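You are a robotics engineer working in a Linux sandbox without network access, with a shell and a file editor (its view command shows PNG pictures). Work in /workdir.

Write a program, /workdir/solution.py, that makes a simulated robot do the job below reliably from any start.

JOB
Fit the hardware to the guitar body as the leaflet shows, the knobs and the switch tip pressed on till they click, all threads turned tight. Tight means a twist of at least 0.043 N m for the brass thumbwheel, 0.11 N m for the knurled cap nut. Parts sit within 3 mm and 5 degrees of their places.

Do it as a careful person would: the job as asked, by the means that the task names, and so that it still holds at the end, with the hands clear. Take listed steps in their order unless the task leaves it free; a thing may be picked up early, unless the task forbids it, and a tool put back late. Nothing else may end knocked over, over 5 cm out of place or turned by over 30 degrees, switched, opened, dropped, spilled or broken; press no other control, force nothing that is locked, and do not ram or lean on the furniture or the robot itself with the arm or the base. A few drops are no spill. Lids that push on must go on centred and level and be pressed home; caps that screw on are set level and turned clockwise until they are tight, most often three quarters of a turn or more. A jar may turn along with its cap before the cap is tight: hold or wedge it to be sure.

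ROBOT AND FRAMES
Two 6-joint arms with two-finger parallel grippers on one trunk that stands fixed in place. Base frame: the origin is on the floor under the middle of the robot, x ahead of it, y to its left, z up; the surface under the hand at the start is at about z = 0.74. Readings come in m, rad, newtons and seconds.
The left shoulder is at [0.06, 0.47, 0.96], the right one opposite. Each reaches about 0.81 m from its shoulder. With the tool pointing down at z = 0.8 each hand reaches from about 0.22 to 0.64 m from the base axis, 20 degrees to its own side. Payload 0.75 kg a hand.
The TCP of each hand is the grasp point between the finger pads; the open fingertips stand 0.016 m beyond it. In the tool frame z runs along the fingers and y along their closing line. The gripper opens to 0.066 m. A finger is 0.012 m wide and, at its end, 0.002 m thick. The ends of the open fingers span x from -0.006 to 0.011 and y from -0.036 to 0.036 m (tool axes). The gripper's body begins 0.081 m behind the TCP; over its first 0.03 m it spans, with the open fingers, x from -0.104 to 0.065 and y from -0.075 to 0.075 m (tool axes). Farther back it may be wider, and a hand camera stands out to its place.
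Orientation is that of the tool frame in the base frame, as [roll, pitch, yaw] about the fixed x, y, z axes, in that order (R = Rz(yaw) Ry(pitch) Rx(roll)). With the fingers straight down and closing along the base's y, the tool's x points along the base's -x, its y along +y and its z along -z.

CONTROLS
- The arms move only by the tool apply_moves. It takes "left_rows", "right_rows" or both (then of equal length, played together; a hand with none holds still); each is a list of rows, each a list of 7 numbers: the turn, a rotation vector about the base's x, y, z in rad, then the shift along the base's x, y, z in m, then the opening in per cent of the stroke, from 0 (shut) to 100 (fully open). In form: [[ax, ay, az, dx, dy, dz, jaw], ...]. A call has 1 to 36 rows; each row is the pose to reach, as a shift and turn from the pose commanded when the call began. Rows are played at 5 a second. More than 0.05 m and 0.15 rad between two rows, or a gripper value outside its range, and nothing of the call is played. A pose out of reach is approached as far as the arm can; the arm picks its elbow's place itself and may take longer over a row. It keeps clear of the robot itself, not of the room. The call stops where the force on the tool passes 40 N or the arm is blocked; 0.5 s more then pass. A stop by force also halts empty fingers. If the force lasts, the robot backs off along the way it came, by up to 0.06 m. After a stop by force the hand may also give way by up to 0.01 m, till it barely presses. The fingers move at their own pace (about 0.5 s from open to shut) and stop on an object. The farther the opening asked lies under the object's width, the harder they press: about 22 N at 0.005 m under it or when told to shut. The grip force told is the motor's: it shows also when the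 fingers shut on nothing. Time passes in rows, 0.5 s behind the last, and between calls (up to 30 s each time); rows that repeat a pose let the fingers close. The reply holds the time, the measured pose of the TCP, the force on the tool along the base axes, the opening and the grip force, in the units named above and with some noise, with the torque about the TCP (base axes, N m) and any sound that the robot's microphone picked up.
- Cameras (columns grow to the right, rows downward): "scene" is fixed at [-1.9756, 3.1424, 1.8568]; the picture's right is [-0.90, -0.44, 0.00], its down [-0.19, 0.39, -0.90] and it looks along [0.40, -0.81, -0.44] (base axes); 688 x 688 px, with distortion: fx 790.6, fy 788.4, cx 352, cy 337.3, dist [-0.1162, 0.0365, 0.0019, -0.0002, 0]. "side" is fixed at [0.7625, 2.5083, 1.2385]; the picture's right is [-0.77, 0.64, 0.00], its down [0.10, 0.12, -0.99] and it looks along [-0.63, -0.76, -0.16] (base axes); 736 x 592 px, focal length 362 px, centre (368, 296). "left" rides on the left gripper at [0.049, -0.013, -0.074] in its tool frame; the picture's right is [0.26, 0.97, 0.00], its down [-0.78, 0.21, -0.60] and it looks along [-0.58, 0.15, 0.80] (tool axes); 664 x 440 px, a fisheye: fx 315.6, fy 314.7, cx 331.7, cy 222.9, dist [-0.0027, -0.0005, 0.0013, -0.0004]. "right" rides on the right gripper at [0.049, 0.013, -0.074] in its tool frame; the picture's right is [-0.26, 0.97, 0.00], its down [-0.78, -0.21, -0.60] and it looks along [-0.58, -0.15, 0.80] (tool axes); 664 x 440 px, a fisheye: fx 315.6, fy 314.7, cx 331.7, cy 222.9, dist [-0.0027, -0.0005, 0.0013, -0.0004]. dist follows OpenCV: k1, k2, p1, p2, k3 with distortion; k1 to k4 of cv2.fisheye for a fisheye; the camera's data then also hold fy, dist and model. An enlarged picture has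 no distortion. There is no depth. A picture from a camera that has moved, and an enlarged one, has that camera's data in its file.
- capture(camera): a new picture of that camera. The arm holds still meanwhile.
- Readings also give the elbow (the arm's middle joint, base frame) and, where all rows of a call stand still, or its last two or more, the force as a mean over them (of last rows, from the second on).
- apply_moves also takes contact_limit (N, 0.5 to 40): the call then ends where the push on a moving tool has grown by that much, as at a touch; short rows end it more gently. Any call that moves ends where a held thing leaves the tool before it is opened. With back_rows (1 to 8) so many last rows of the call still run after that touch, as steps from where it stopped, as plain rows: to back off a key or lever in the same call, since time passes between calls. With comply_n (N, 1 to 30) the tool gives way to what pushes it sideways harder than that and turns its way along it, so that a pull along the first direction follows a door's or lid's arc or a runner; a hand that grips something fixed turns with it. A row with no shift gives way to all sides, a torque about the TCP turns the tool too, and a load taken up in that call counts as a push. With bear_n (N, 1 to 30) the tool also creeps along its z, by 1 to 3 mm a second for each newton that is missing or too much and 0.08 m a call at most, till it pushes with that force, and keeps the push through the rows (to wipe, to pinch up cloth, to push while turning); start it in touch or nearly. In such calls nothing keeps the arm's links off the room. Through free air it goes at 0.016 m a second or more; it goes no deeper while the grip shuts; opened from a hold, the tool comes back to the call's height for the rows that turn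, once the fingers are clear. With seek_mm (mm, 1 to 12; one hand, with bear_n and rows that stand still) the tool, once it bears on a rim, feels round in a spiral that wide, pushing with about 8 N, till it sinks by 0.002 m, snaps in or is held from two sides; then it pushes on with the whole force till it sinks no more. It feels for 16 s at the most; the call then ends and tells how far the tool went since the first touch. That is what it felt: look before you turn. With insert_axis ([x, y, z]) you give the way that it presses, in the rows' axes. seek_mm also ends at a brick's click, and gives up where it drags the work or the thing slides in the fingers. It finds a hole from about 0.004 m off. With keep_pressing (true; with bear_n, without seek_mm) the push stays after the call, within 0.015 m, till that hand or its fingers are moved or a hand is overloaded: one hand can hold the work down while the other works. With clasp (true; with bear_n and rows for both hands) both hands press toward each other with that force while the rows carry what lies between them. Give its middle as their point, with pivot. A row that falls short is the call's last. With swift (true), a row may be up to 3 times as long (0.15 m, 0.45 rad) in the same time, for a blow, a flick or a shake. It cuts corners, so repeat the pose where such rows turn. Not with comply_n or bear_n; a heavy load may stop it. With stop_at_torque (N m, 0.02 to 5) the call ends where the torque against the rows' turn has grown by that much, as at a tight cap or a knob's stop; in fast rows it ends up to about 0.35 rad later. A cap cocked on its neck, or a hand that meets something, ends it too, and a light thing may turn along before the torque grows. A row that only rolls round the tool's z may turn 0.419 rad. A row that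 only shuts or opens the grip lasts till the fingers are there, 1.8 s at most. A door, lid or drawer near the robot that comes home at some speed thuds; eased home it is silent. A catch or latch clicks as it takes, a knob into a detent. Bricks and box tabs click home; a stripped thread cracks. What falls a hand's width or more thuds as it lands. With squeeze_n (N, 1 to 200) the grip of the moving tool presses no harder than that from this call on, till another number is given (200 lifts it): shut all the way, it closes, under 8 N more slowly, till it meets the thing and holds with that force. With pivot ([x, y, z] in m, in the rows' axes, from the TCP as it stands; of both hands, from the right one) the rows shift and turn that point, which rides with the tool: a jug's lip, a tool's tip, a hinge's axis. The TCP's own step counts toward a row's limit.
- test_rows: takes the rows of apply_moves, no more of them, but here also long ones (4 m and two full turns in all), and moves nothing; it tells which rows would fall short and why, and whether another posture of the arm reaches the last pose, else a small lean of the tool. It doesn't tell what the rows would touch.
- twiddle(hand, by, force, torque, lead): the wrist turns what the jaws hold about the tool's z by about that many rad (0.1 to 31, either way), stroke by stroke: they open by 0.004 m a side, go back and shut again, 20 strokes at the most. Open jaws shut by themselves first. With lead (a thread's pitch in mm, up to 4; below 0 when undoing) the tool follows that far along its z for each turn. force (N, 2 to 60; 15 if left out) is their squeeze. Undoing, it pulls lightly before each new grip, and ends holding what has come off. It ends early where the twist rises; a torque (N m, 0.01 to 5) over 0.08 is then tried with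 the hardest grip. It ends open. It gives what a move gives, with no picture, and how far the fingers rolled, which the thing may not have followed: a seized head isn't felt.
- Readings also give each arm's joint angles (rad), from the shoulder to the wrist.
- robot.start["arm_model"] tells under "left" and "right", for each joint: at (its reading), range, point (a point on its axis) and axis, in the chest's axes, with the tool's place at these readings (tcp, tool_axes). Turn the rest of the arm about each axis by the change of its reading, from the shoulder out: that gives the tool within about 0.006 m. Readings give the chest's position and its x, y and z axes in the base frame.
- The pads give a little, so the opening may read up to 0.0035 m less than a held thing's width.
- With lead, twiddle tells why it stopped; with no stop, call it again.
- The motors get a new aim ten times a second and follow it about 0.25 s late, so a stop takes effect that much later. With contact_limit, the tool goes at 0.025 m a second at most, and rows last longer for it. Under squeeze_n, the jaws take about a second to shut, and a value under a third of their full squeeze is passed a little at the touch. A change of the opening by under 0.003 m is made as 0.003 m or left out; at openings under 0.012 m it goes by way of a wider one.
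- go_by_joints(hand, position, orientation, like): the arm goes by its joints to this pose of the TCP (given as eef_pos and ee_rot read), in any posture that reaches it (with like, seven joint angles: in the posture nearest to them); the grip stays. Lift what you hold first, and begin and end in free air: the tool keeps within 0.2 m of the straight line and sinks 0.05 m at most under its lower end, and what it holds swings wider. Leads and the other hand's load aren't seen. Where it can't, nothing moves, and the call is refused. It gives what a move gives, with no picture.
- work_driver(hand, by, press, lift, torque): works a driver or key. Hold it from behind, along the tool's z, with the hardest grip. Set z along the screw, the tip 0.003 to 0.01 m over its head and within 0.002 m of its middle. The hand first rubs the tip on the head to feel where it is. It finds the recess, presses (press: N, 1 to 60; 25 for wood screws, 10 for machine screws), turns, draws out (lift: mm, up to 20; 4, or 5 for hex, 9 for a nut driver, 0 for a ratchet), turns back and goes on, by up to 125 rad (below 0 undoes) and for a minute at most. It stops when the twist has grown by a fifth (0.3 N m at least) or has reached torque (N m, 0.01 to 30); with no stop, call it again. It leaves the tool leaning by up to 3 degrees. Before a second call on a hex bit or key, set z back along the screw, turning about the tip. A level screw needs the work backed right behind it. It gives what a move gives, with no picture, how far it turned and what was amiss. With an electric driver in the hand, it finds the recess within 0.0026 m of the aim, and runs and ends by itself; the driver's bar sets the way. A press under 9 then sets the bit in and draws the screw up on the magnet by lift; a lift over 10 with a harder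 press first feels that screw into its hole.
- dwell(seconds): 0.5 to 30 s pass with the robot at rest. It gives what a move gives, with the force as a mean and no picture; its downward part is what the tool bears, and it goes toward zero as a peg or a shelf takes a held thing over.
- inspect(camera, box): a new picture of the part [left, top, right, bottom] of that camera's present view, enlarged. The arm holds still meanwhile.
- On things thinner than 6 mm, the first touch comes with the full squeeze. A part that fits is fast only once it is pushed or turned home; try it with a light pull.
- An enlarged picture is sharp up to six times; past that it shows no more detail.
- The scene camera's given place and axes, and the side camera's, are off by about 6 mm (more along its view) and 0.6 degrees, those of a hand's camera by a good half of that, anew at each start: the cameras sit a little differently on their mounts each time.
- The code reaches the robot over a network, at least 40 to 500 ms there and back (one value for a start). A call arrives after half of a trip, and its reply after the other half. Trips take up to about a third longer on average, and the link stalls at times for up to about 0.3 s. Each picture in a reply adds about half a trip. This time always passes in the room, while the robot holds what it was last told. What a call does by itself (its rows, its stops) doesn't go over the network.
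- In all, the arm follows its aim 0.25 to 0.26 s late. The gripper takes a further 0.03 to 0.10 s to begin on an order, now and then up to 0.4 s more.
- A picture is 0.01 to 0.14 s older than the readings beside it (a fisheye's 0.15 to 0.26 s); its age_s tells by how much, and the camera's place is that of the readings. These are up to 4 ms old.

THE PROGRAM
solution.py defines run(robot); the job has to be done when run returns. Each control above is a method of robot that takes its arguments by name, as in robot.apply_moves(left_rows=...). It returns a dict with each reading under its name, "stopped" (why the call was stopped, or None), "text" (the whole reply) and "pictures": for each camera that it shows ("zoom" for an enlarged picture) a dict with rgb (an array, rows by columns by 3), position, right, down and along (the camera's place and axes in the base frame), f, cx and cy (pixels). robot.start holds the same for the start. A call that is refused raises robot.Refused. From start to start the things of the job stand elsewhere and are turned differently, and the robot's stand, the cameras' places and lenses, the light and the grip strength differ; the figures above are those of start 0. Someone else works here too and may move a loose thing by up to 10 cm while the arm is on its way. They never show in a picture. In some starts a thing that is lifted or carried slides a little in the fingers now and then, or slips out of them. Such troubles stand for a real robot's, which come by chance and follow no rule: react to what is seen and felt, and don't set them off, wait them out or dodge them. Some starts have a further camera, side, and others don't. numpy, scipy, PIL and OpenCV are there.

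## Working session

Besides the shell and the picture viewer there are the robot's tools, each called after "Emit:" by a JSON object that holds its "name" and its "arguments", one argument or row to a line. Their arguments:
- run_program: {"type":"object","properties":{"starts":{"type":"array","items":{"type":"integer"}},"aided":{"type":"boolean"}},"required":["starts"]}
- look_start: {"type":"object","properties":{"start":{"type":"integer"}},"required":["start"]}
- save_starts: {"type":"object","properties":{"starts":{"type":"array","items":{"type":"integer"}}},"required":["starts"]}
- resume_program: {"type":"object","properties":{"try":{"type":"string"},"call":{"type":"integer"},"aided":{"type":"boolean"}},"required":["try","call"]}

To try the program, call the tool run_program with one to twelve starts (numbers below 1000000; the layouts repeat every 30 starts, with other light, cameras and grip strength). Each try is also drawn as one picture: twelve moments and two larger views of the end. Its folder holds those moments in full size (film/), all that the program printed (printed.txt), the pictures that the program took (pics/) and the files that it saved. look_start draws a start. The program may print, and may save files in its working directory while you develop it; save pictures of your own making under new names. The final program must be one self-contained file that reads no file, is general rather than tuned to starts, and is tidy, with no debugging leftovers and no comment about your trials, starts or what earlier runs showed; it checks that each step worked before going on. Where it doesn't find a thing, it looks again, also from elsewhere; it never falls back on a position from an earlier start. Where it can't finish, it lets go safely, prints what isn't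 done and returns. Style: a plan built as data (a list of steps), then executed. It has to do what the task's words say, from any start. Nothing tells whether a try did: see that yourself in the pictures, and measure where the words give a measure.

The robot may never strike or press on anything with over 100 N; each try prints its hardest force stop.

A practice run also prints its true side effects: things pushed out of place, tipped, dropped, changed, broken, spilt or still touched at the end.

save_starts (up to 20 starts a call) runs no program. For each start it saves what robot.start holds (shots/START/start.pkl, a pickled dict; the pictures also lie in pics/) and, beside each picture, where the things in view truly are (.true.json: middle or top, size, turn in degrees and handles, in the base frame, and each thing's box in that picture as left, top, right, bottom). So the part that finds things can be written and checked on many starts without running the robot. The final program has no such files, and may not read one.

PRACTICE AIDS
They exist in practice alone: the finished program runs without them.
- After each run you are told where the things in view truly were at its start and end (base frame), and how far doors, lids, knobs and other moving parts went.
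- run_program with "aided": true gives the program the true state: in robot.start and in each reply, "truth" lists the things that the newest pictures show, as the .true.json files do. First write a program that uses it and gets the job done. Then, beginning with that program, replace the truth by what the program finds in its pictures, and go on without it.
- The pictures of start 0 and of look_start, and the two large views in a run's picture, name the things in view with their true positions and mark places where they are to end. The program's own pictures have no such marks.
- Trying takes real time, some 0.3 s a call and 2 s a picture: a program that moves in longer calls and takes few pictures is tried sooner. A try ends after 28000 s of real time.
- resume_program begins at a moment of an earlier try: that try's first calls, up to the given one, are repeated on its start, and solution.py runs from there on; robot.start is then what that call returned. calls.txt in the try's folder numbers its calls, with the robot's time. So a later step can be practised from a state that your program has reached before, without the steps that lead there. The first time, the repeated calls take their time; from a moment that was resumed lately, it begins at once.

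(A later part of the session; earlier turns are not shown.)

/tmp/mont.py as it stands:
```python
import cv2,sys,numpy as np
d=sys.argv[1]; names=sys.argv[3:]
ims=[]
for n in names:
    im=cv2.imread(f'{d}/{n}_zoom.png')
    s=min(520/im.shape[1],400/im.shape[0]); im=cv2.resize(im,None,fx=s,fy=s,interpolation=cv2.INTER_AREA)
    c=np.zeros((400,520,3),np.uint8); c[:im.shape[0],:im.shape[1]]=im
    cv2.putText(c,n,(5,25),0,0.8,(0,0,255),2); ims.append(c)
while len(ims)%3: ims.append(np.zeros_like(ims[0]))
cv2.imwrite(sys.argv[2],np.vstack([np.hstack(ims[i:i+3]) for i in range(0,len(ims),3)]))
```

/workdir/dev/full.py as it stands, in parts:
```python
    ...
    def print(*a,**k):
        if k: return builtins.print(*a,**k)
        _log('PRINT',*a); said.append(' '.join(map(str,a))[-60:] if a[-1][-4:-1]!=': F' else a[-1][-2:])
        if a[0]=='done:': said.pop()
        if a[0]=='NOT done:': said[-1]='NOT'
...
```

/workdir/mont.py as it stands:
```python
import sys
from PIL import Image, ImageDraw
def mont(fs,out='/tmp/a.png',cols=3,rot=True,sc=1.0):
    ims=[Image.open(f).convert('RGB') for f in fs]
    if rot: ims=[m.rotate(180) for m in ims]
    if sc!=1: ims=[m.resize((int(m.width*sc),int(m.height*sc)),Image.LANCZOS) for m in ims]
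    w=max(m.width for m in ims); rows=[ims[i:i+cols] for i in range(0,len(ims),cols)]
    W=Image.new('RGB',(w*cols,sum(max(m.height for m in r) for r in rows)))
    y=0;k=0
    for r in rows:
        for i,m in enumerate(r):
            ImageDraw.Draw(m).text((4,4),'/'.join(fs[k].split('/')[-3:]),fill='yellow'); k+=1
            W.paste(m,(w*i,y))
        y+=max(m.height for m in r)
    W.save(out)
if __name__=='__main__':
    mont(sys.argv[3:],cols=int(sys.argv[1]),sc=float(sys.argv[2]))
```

View /tmp/m416.png

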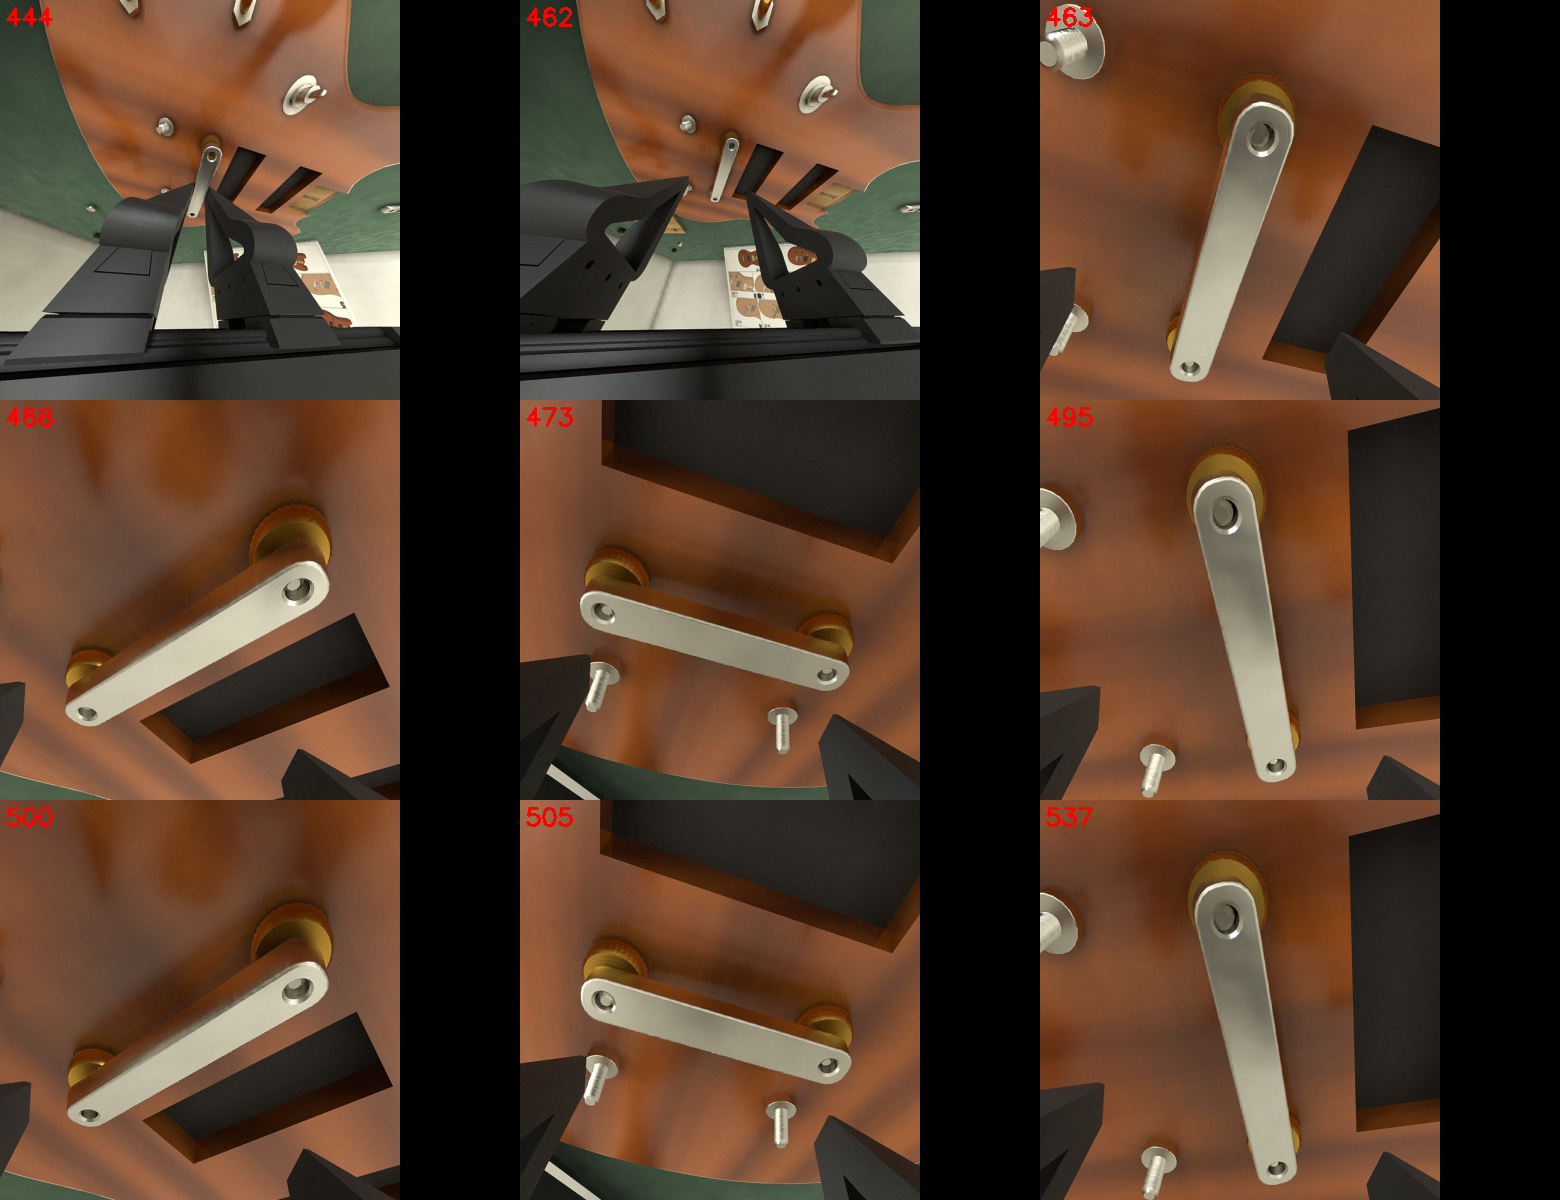

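```bash
cd /workdir; cat src/35_parts.py; ls runs/034_start417/pics | grep png | sort -n | tr '\n' ' ' | head -c 2500
```

```text
# ---------------------------------------------------------------- the loose parts
# A part's frame lies in the middle of its foot, with z up and x along its length.

def lathe(*profile):
    """Points on a turned part, from pairs of radius and height in mm."""
    return np.vstack([circle(Z * z, radius, around(32)) for radius, z in profile]) * MM


def slab(half_length, half_width, corner, height, chamfer):
    """Points on a block with round corners, from its sizes in mm."""
    quarter = np.linspace(-1, 1, 7) * np.pi / 4
    return np.vstack([circle((x * (half_length - corner), y * (half_width - corner), z),
                             corner - inset, np.arctan2(y, x) + quarter)
                      for inset, z in ((0, 0), (0, height - chamfer), (chamfer, height))
                      for x in (1, -1) for y in (1, -1)]) * MM


@dataclass(eq=False)
class Kind:
    """A kind of part. Its rings are circles on its top or foot: x, height and radius in mm.

    Each of its colours counts by a weight. The fingertips stay at grip_height over its foot. A crest
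    stands up between a bar's holes. On its back it comes to rest at a roll of upset degrees."""
    name: str
    side: str
    colours: dict
    solid: np.ndarray
    rings: list
    grip_height: float
    crest: float = 0.0
    upset: float = 180.0
    count: int = 1

    def __post_init__(self):
        self.half_length, self.half_width, self.height = self.solid.max(0)
        self.round = self.half_length < 1.1 * self.half_width
        self.middle = Z * self.height / 2
        self.least_width = 2 * self.half_width if self.round else self.height

    def outline(self, frame):
        """Its outline at a pose in the camera frame. Chrome flanks mirror the table and hardly show."""
        facing = unit(inverse(frame)[:3, 3])[2]
        shown = (self.solid[:, 2] > 0) == (facing > 0)
        solid = self.solid[shown] if self.crest and abs(facing) > 0.4 else self.solid
        return silhouette_edges(solid, frame, 60, ANY)

    def marks(self, frame):
        """Those of its rings that face the camera."""
        out, eye = NO_EDGES, inverse(frame)[:3, 3]
        for x, height, radius in self.rings:
            centre = np.array([x, 0, height]) * MM
            if unit(eye - centre)[2] * (1 if height else -1) > 0.25:
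                out += ring_edges(centre, radius * MM, around(12 if radius < 5 else 20), ANY)
        return out

    def edges(self, frame):
        return self.outline(frame) + self.marks(frame)

    def top(self):
        """Only its top, for when the rest is sunk in."""
        return replace(self, solid=self.solid[self.solid[:, 2] > 0])

    def attitudes(self, yaw, uneven):
        """The ways in which it can come to rest, upright ones first. On uneven ground it may be cocked."""
        if self.round:
            return ([np.eye(3)] + [turn(X * np.pi)] * (self is not WHEEL)
                    + [turn(Z * angle) @ turn(Y * tilt * DEG) for angle in around(12)
                       for tilt in (90, 35)[:1 + uneven]])
        return [turn(Z * (yaw + twist * DEG)) @ turn(X * roll * DEG)
                for roll in (0, 90, -90, self.upset, -self.upset) for twist in (0, -6, 6)]

    def resting(self, place, rotation, floor):
        """Its pose with its middle over a place and its lowest point on a floor."""
        frame = pose(np.r_[place[:2], 0] - rotation @ self.middle, rotation)
        points = np.vstack([self.solid, Z * (self.height + self.crest)])
        return raised(frame, floor - carry(frame, points)[:, 2].min())


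PICKUP_SOLID = slab(43.1, 17.5, 5, 25, 1)
POLE_PITCH = 10.3
POLES = [(POLE_PITCH * i, 25.6, 2.4) for i in np.arange(6) - 2.5]
METAL = {"chrome": 1, "cream": 1, "gold": 1}
GLOSSY_CREAM = {"cream": 1, "chrome": 0.7}     # a flat top pales in strong light

WHEEL = Kind("thumbwheel", "right", {"gold": 1}, lathe((9.1, 0), (9.55, 0.5), (9.55, 6.9), (9.1, 7.4)),
             [(0, z, radius) for z in (0, 7.4) for radius in (3.58, 9.1)], 1 * MM, count=2)
NUT = Kind("cap nut", "right", {"chrome": 1}, lathe((9, 0), (8.8, 9.7), (8, 11.2), (3.7, 12.8)),
           [(0, 0, 3.3)], 2 * MM, count=2)
KNOB = Kind("knob", "right", {"black": 1}, lathe((11.36, 0), (11.4, 13.6), (10.2, 15.3), (5.8, 16.4)),
            [(0, 0, 3.3)], 3.5 * MM, count=2)
TIP = Kind("switch tip", "right", {"cream": 1}, lathe((5.5, 0), (5.6, 12.6), (4.8, 15), (2.7, 16.6)),
           [(0, 0, 2.3)], 3 * MM)
BRIDGE = Kind("bridge", "left", METAL, slab(44, 6.9, 6.89, 9, 0.7),
              [(x, z, 2.8) for x in (-37, 37) for z in (0, 9)], 1.5 * MM, 5 * MM, 130)
TAILPIECE = Kind("tailpiece", "left", METAL, slab(51, 8.75, 8.74, 11.7, 0.8),
                 [(x, z, 3.3) for x in (-41, 41) for z in (0, 11.7)], 2 * MM, 3.3 * MM, 166)
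CREAM_PICKUP = Kind("cream pickup", "left", GLOSSY_CREAM, PICKUP_SOLID, POLES, 14.5 * MM)
BLACK_PICKUP = Kind("black pickup", "left", {"black": 1}, PICKUP_SOLID, POLES, 14.5 * MM)
LOOKALIKES = [[CREAM_PICKUP], [BLACK_PICKUP], [TAILPIECE, BRIDGE], [KNOB], [WHEEL], [NUT, TIP]]


@dataclass(eq=False)
class Part:
    """A part at a pose, and how well the pictures bear that out."""
    kind: Kind
    frame: np.ndarray
    merit: float = 1.0

    @property
    def middle(self):
        return carry(self.frame, self.kind.middle)

    @property
    def solid(self):
        return carry(self.frame, self.kind.solid)

    @property
    def envelope(self):
        """A convex solid that takes in its crest, too."""
        crest = self.kind.solid[self.kind.solid[:, 2] > 0] * (0.68, 0.8, 1) + Z * self.kind.crest
        return carry(self.frame, np.vstack([self.kind.solid, crest]))

    @property
    def tilt(self):
        return angle_between(self.frame[:3, 2], Z)

    @property
    def lying(self):
        return bool(abs(self.frame[2, 2]) < (0.6 if self.kind.round else 0.75))

    @property
    def all_round(self):
        """Whether it is the same from every side."""
        return self.kind.round and abs(self.frame[2, 2]) > 0.93

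    @property
    def heading(self):
        """The azimuth of the line across which it is gripped."""
        if self.kind.round:
            return 0.0 if self.all_round else float(np.arctan2(self.frame[1, 2], self.frame[0, 2]))
        return yaw_of(self.frame)

    @property
    def width(self):
        return self.kind.height + self.kind.crest / 2 if self.lying and not self.kind.round else (
            2 * self.kind.half_width)

    def seen_from(self, frame):
        return Part(self.kind, frame @ self.frame, self.merit)

    def turned_over(self):
        return replace(self, frame=self.frame @ pose(Z * self.kind.height, turn(X * np.pi)))

    def shifted(self):
        """A long part one pole piece farther either way, where its edges would look much the same."""
        return [] if self.kind.round else [
            replace(self, frame=self.frame @ pose(X * way * POLE_PITCH * MM)) for way in (1, -1)]

    def surroundings(self, margin):
        """Points that frame the part for an enlarged picture."""
        return np.vstack([self.solid[::4] + margin * way for way in (X, -X, Y, -Y)])


000_left.png 000_right.png 000_scene.png 000_side.png 003_left.png 007_right.png 011_right.png 015_zoom.png 018_zoom.png 022_zoom.png 029_zoom.png 032_zoom.png 036_zoom.png 041_left.png 045_left.png 048_left.png 052_left.png 055_left.png 059_right.png 063_right.png 066_right.png 070_right.png 073_right.png 077_zoom.png 081_zoom.png 086_zoom.png 091_zoom.png 096_zoom.png 106_zoom.png 120_zoom.png 127_zoom.png 141_zoom.png 158_right.png 162_zoom.png 165_zoom.png 181_right.png 184_zoom.png 188_zoom.png 192_zoom.png 200_zoom.png 204_zoom.png 205_zoom.png 217_zoom.png 257_zoom.png 258_zoom.png 262_zoom.png 267_zoom.png 274_zoom.png 278_zoom.png 279_zoom.png 290_zoom.png 330_zoom.png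 331_zoom.png 336_zoom.png 340_left.png 343_left.png 347_zoom.png 353_zoom.png 357_zoom.png 358_zoom.png 366_zoom.png 367_zoom.png 372_zoom.png 379_zoom.png 383_zoom.png 384_zoom.png 396_zoom.png 397_zoom.png 402_zoom.png 406_zoom.png 411_zoom.png 415_zoom.png 423_zoom.png 427_zoom.png 428_zoom.png 445_zoom.png 488_zoom.png 489_zoom.png 493_zoom.png 507_zoom.png 508_zoom.png 512_zoom.png 519_zoom.png 523_zoom.png 524_zoom.png 540_zoom.png 585_zoom.png 586_zoom.png 592_zoom.png 598_zoom.png 602_zoom.png 603_zoom.png 613_zoom.png 614_zoom.png 618_zoom.png 625_zoom.png 630_zoom.png 631_zoom.png 645_zoom.png 646_zoom.png 651_zoom.png 659_zoom.png 663_zoom.png 664_zoom.png 678_zoom.png 684_zoom.png 688_zoom.png 689_zoom.png 704_zoom.png 711_zoom.png 716_zoom.png 717_zoom.png 
```

View /workdir/runs/034_start416/film.png

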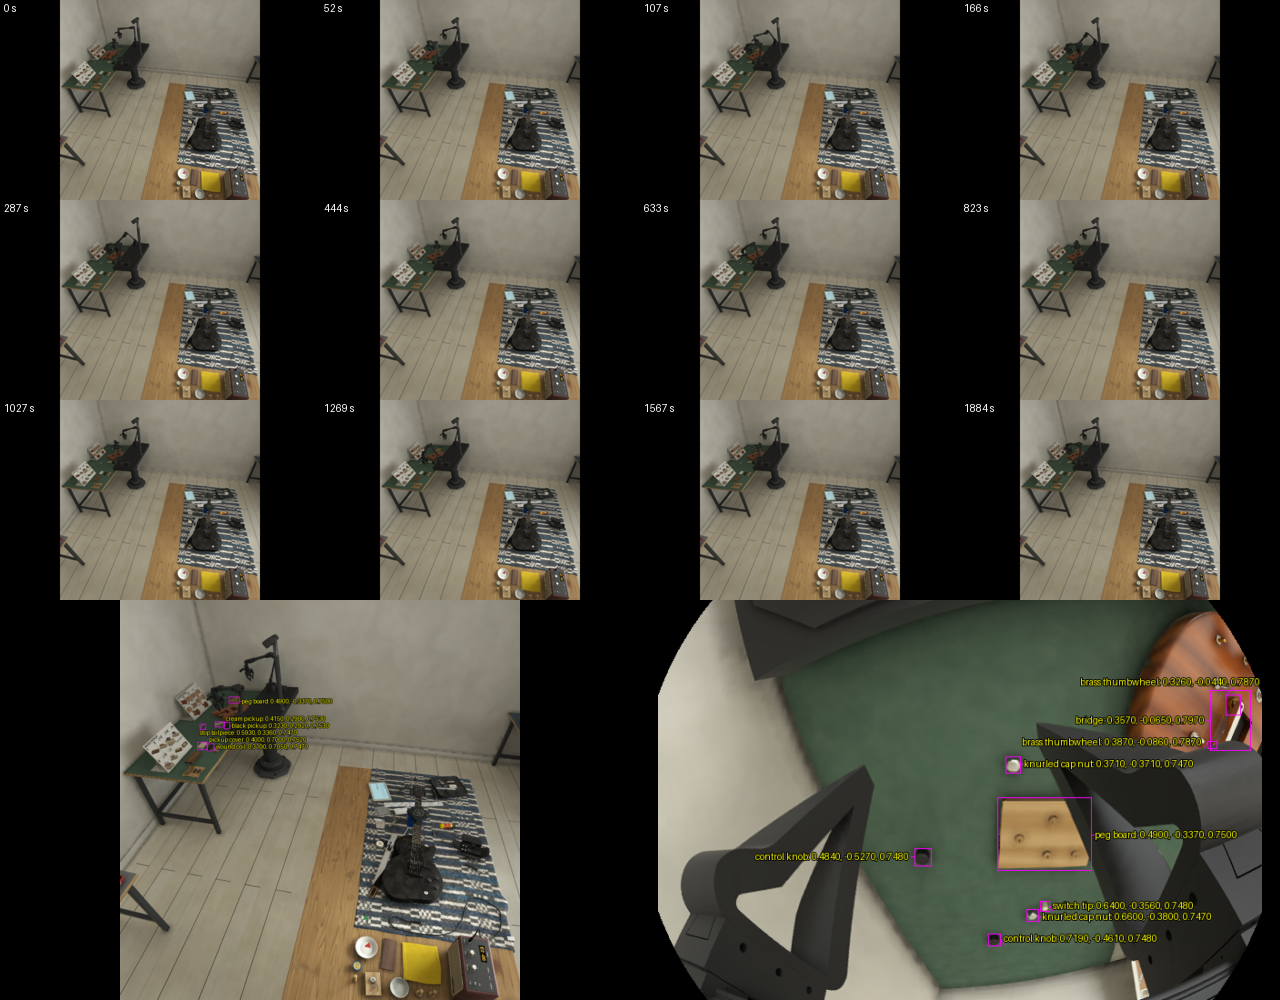

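```bash
cd /workdir; python3 /tmp/mont.py runs/034_start417/pics /tmp/m417.png 336 347 353 358 367 379; ls runs/034_start416/pics | grep png | sort -n | tr '\n' ' ' | head -c 1300
```

```text
000_left.png 000_right.png 000_scene.png 000_side.png 003_left.png 007_right.png 010_right.png 014_zoom.png 017_zoom.png 021_zoom.png 027_zoom.png 031_zoom.png 034_zoom.png 039_left.png 043_left.png 046_left.png 050_left.png 053_left.png 057_right.png 060_right.png 064_right.png 067_right.png 071_right.png 075_zoom.png 078_zoom.png 095_right.png 099_zoom.png 103_zoom.png 108_zoom.png 117_zoom.png 122_zoom.png 123_zoom.png 134_zoom.png 177_zoom.png 178_zoom.png 183_zoom.png 187_zoom.png 195_zoom.png 199_zoom.png 200_zoom.png 210_zoom.png 250_zoom.png 251_zoom.png 257_zoom.png 271_left.png 274_left.png 278_zoom.png 280_zoom.png 287_zoom.png 296_zoom.png 299_zoom.png 302_left.png 305_left.png 308_left.png 311_left.png 314_left.png 319_zoom.png 320_zoom.png 324_zoom.png 325_zoom.png 329_zoom.png 330_zoom.png 334_zoom.png 339_left.png 342_left.png 345_left.png 348_left.png 351_left.png 354_left.png 357_left.png 361_zoom.png 365_zoom.png 369_zoom.png 374_zoom.png 378_zoom.png 382_zoom.png 387_zoom.png 391_zoom.png 396_zoom.png 403_zoom.png 415_zoom.png 420_zoom.png 424_zoom.png 428_zoom.png 431_zoom.png 433_zoom.png 439_zoom.png 443_zoom.png 444_zoom.png 462_zoom.png 463_zoom.png 467_zoom.png 468_zoom.png 472_zoom.png 473_zoom.png 494_zoom.png 495_zoom.png 499_zoom.png 500_zoom.png 504
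```

View /tmp/m417.png

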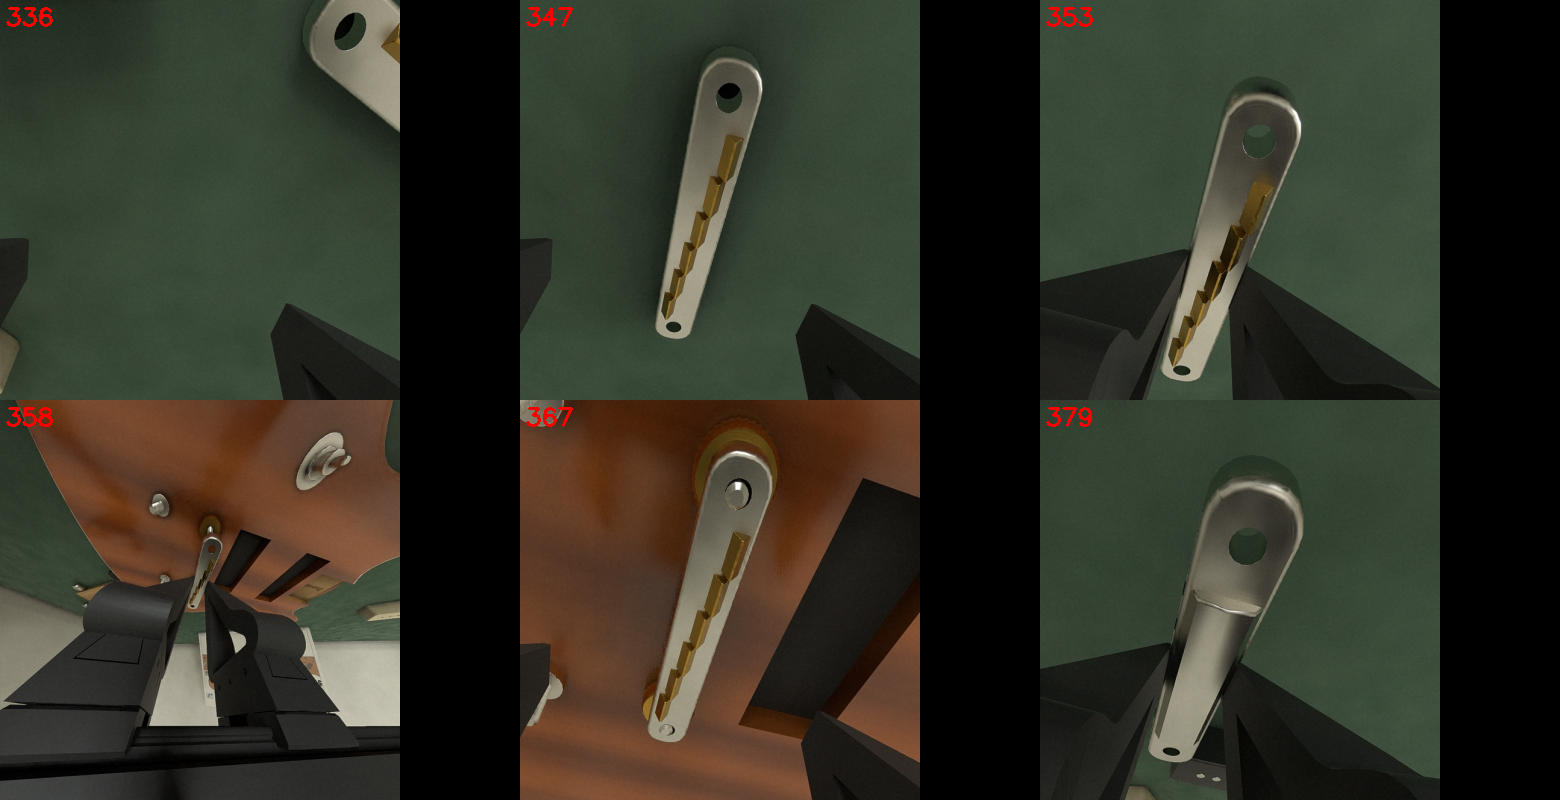

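```bash
cd /workdir; python3 /tmp/mont.py runs/034_start416/pics /tmp/m416b.png 278 280 287 334 361 365 369 374 378 382 387 391 396 403 415 420 424 428 431 433 439; python3 -c "
import cv2;im=cv2.imread('/tmp/m416b.png');print(im.shape)
import numpy as np
t=[im[r*400:(r+1)*400,c*520:c*520+400] for r in range(7) for c in range(3)]
t+= [np.zeros_like(t[0])]*4
o=np.vstack([np.hstack(t[i:i+5]) for i in range(0,25,5)])
cv2.imwrite('/tmp/m416b.png',cv2.resize(o,None,fx=0.85,fy=0.85,interpolation=cv2.INTER_AREA))"
```

```text
(2800, 1560, 3)
```

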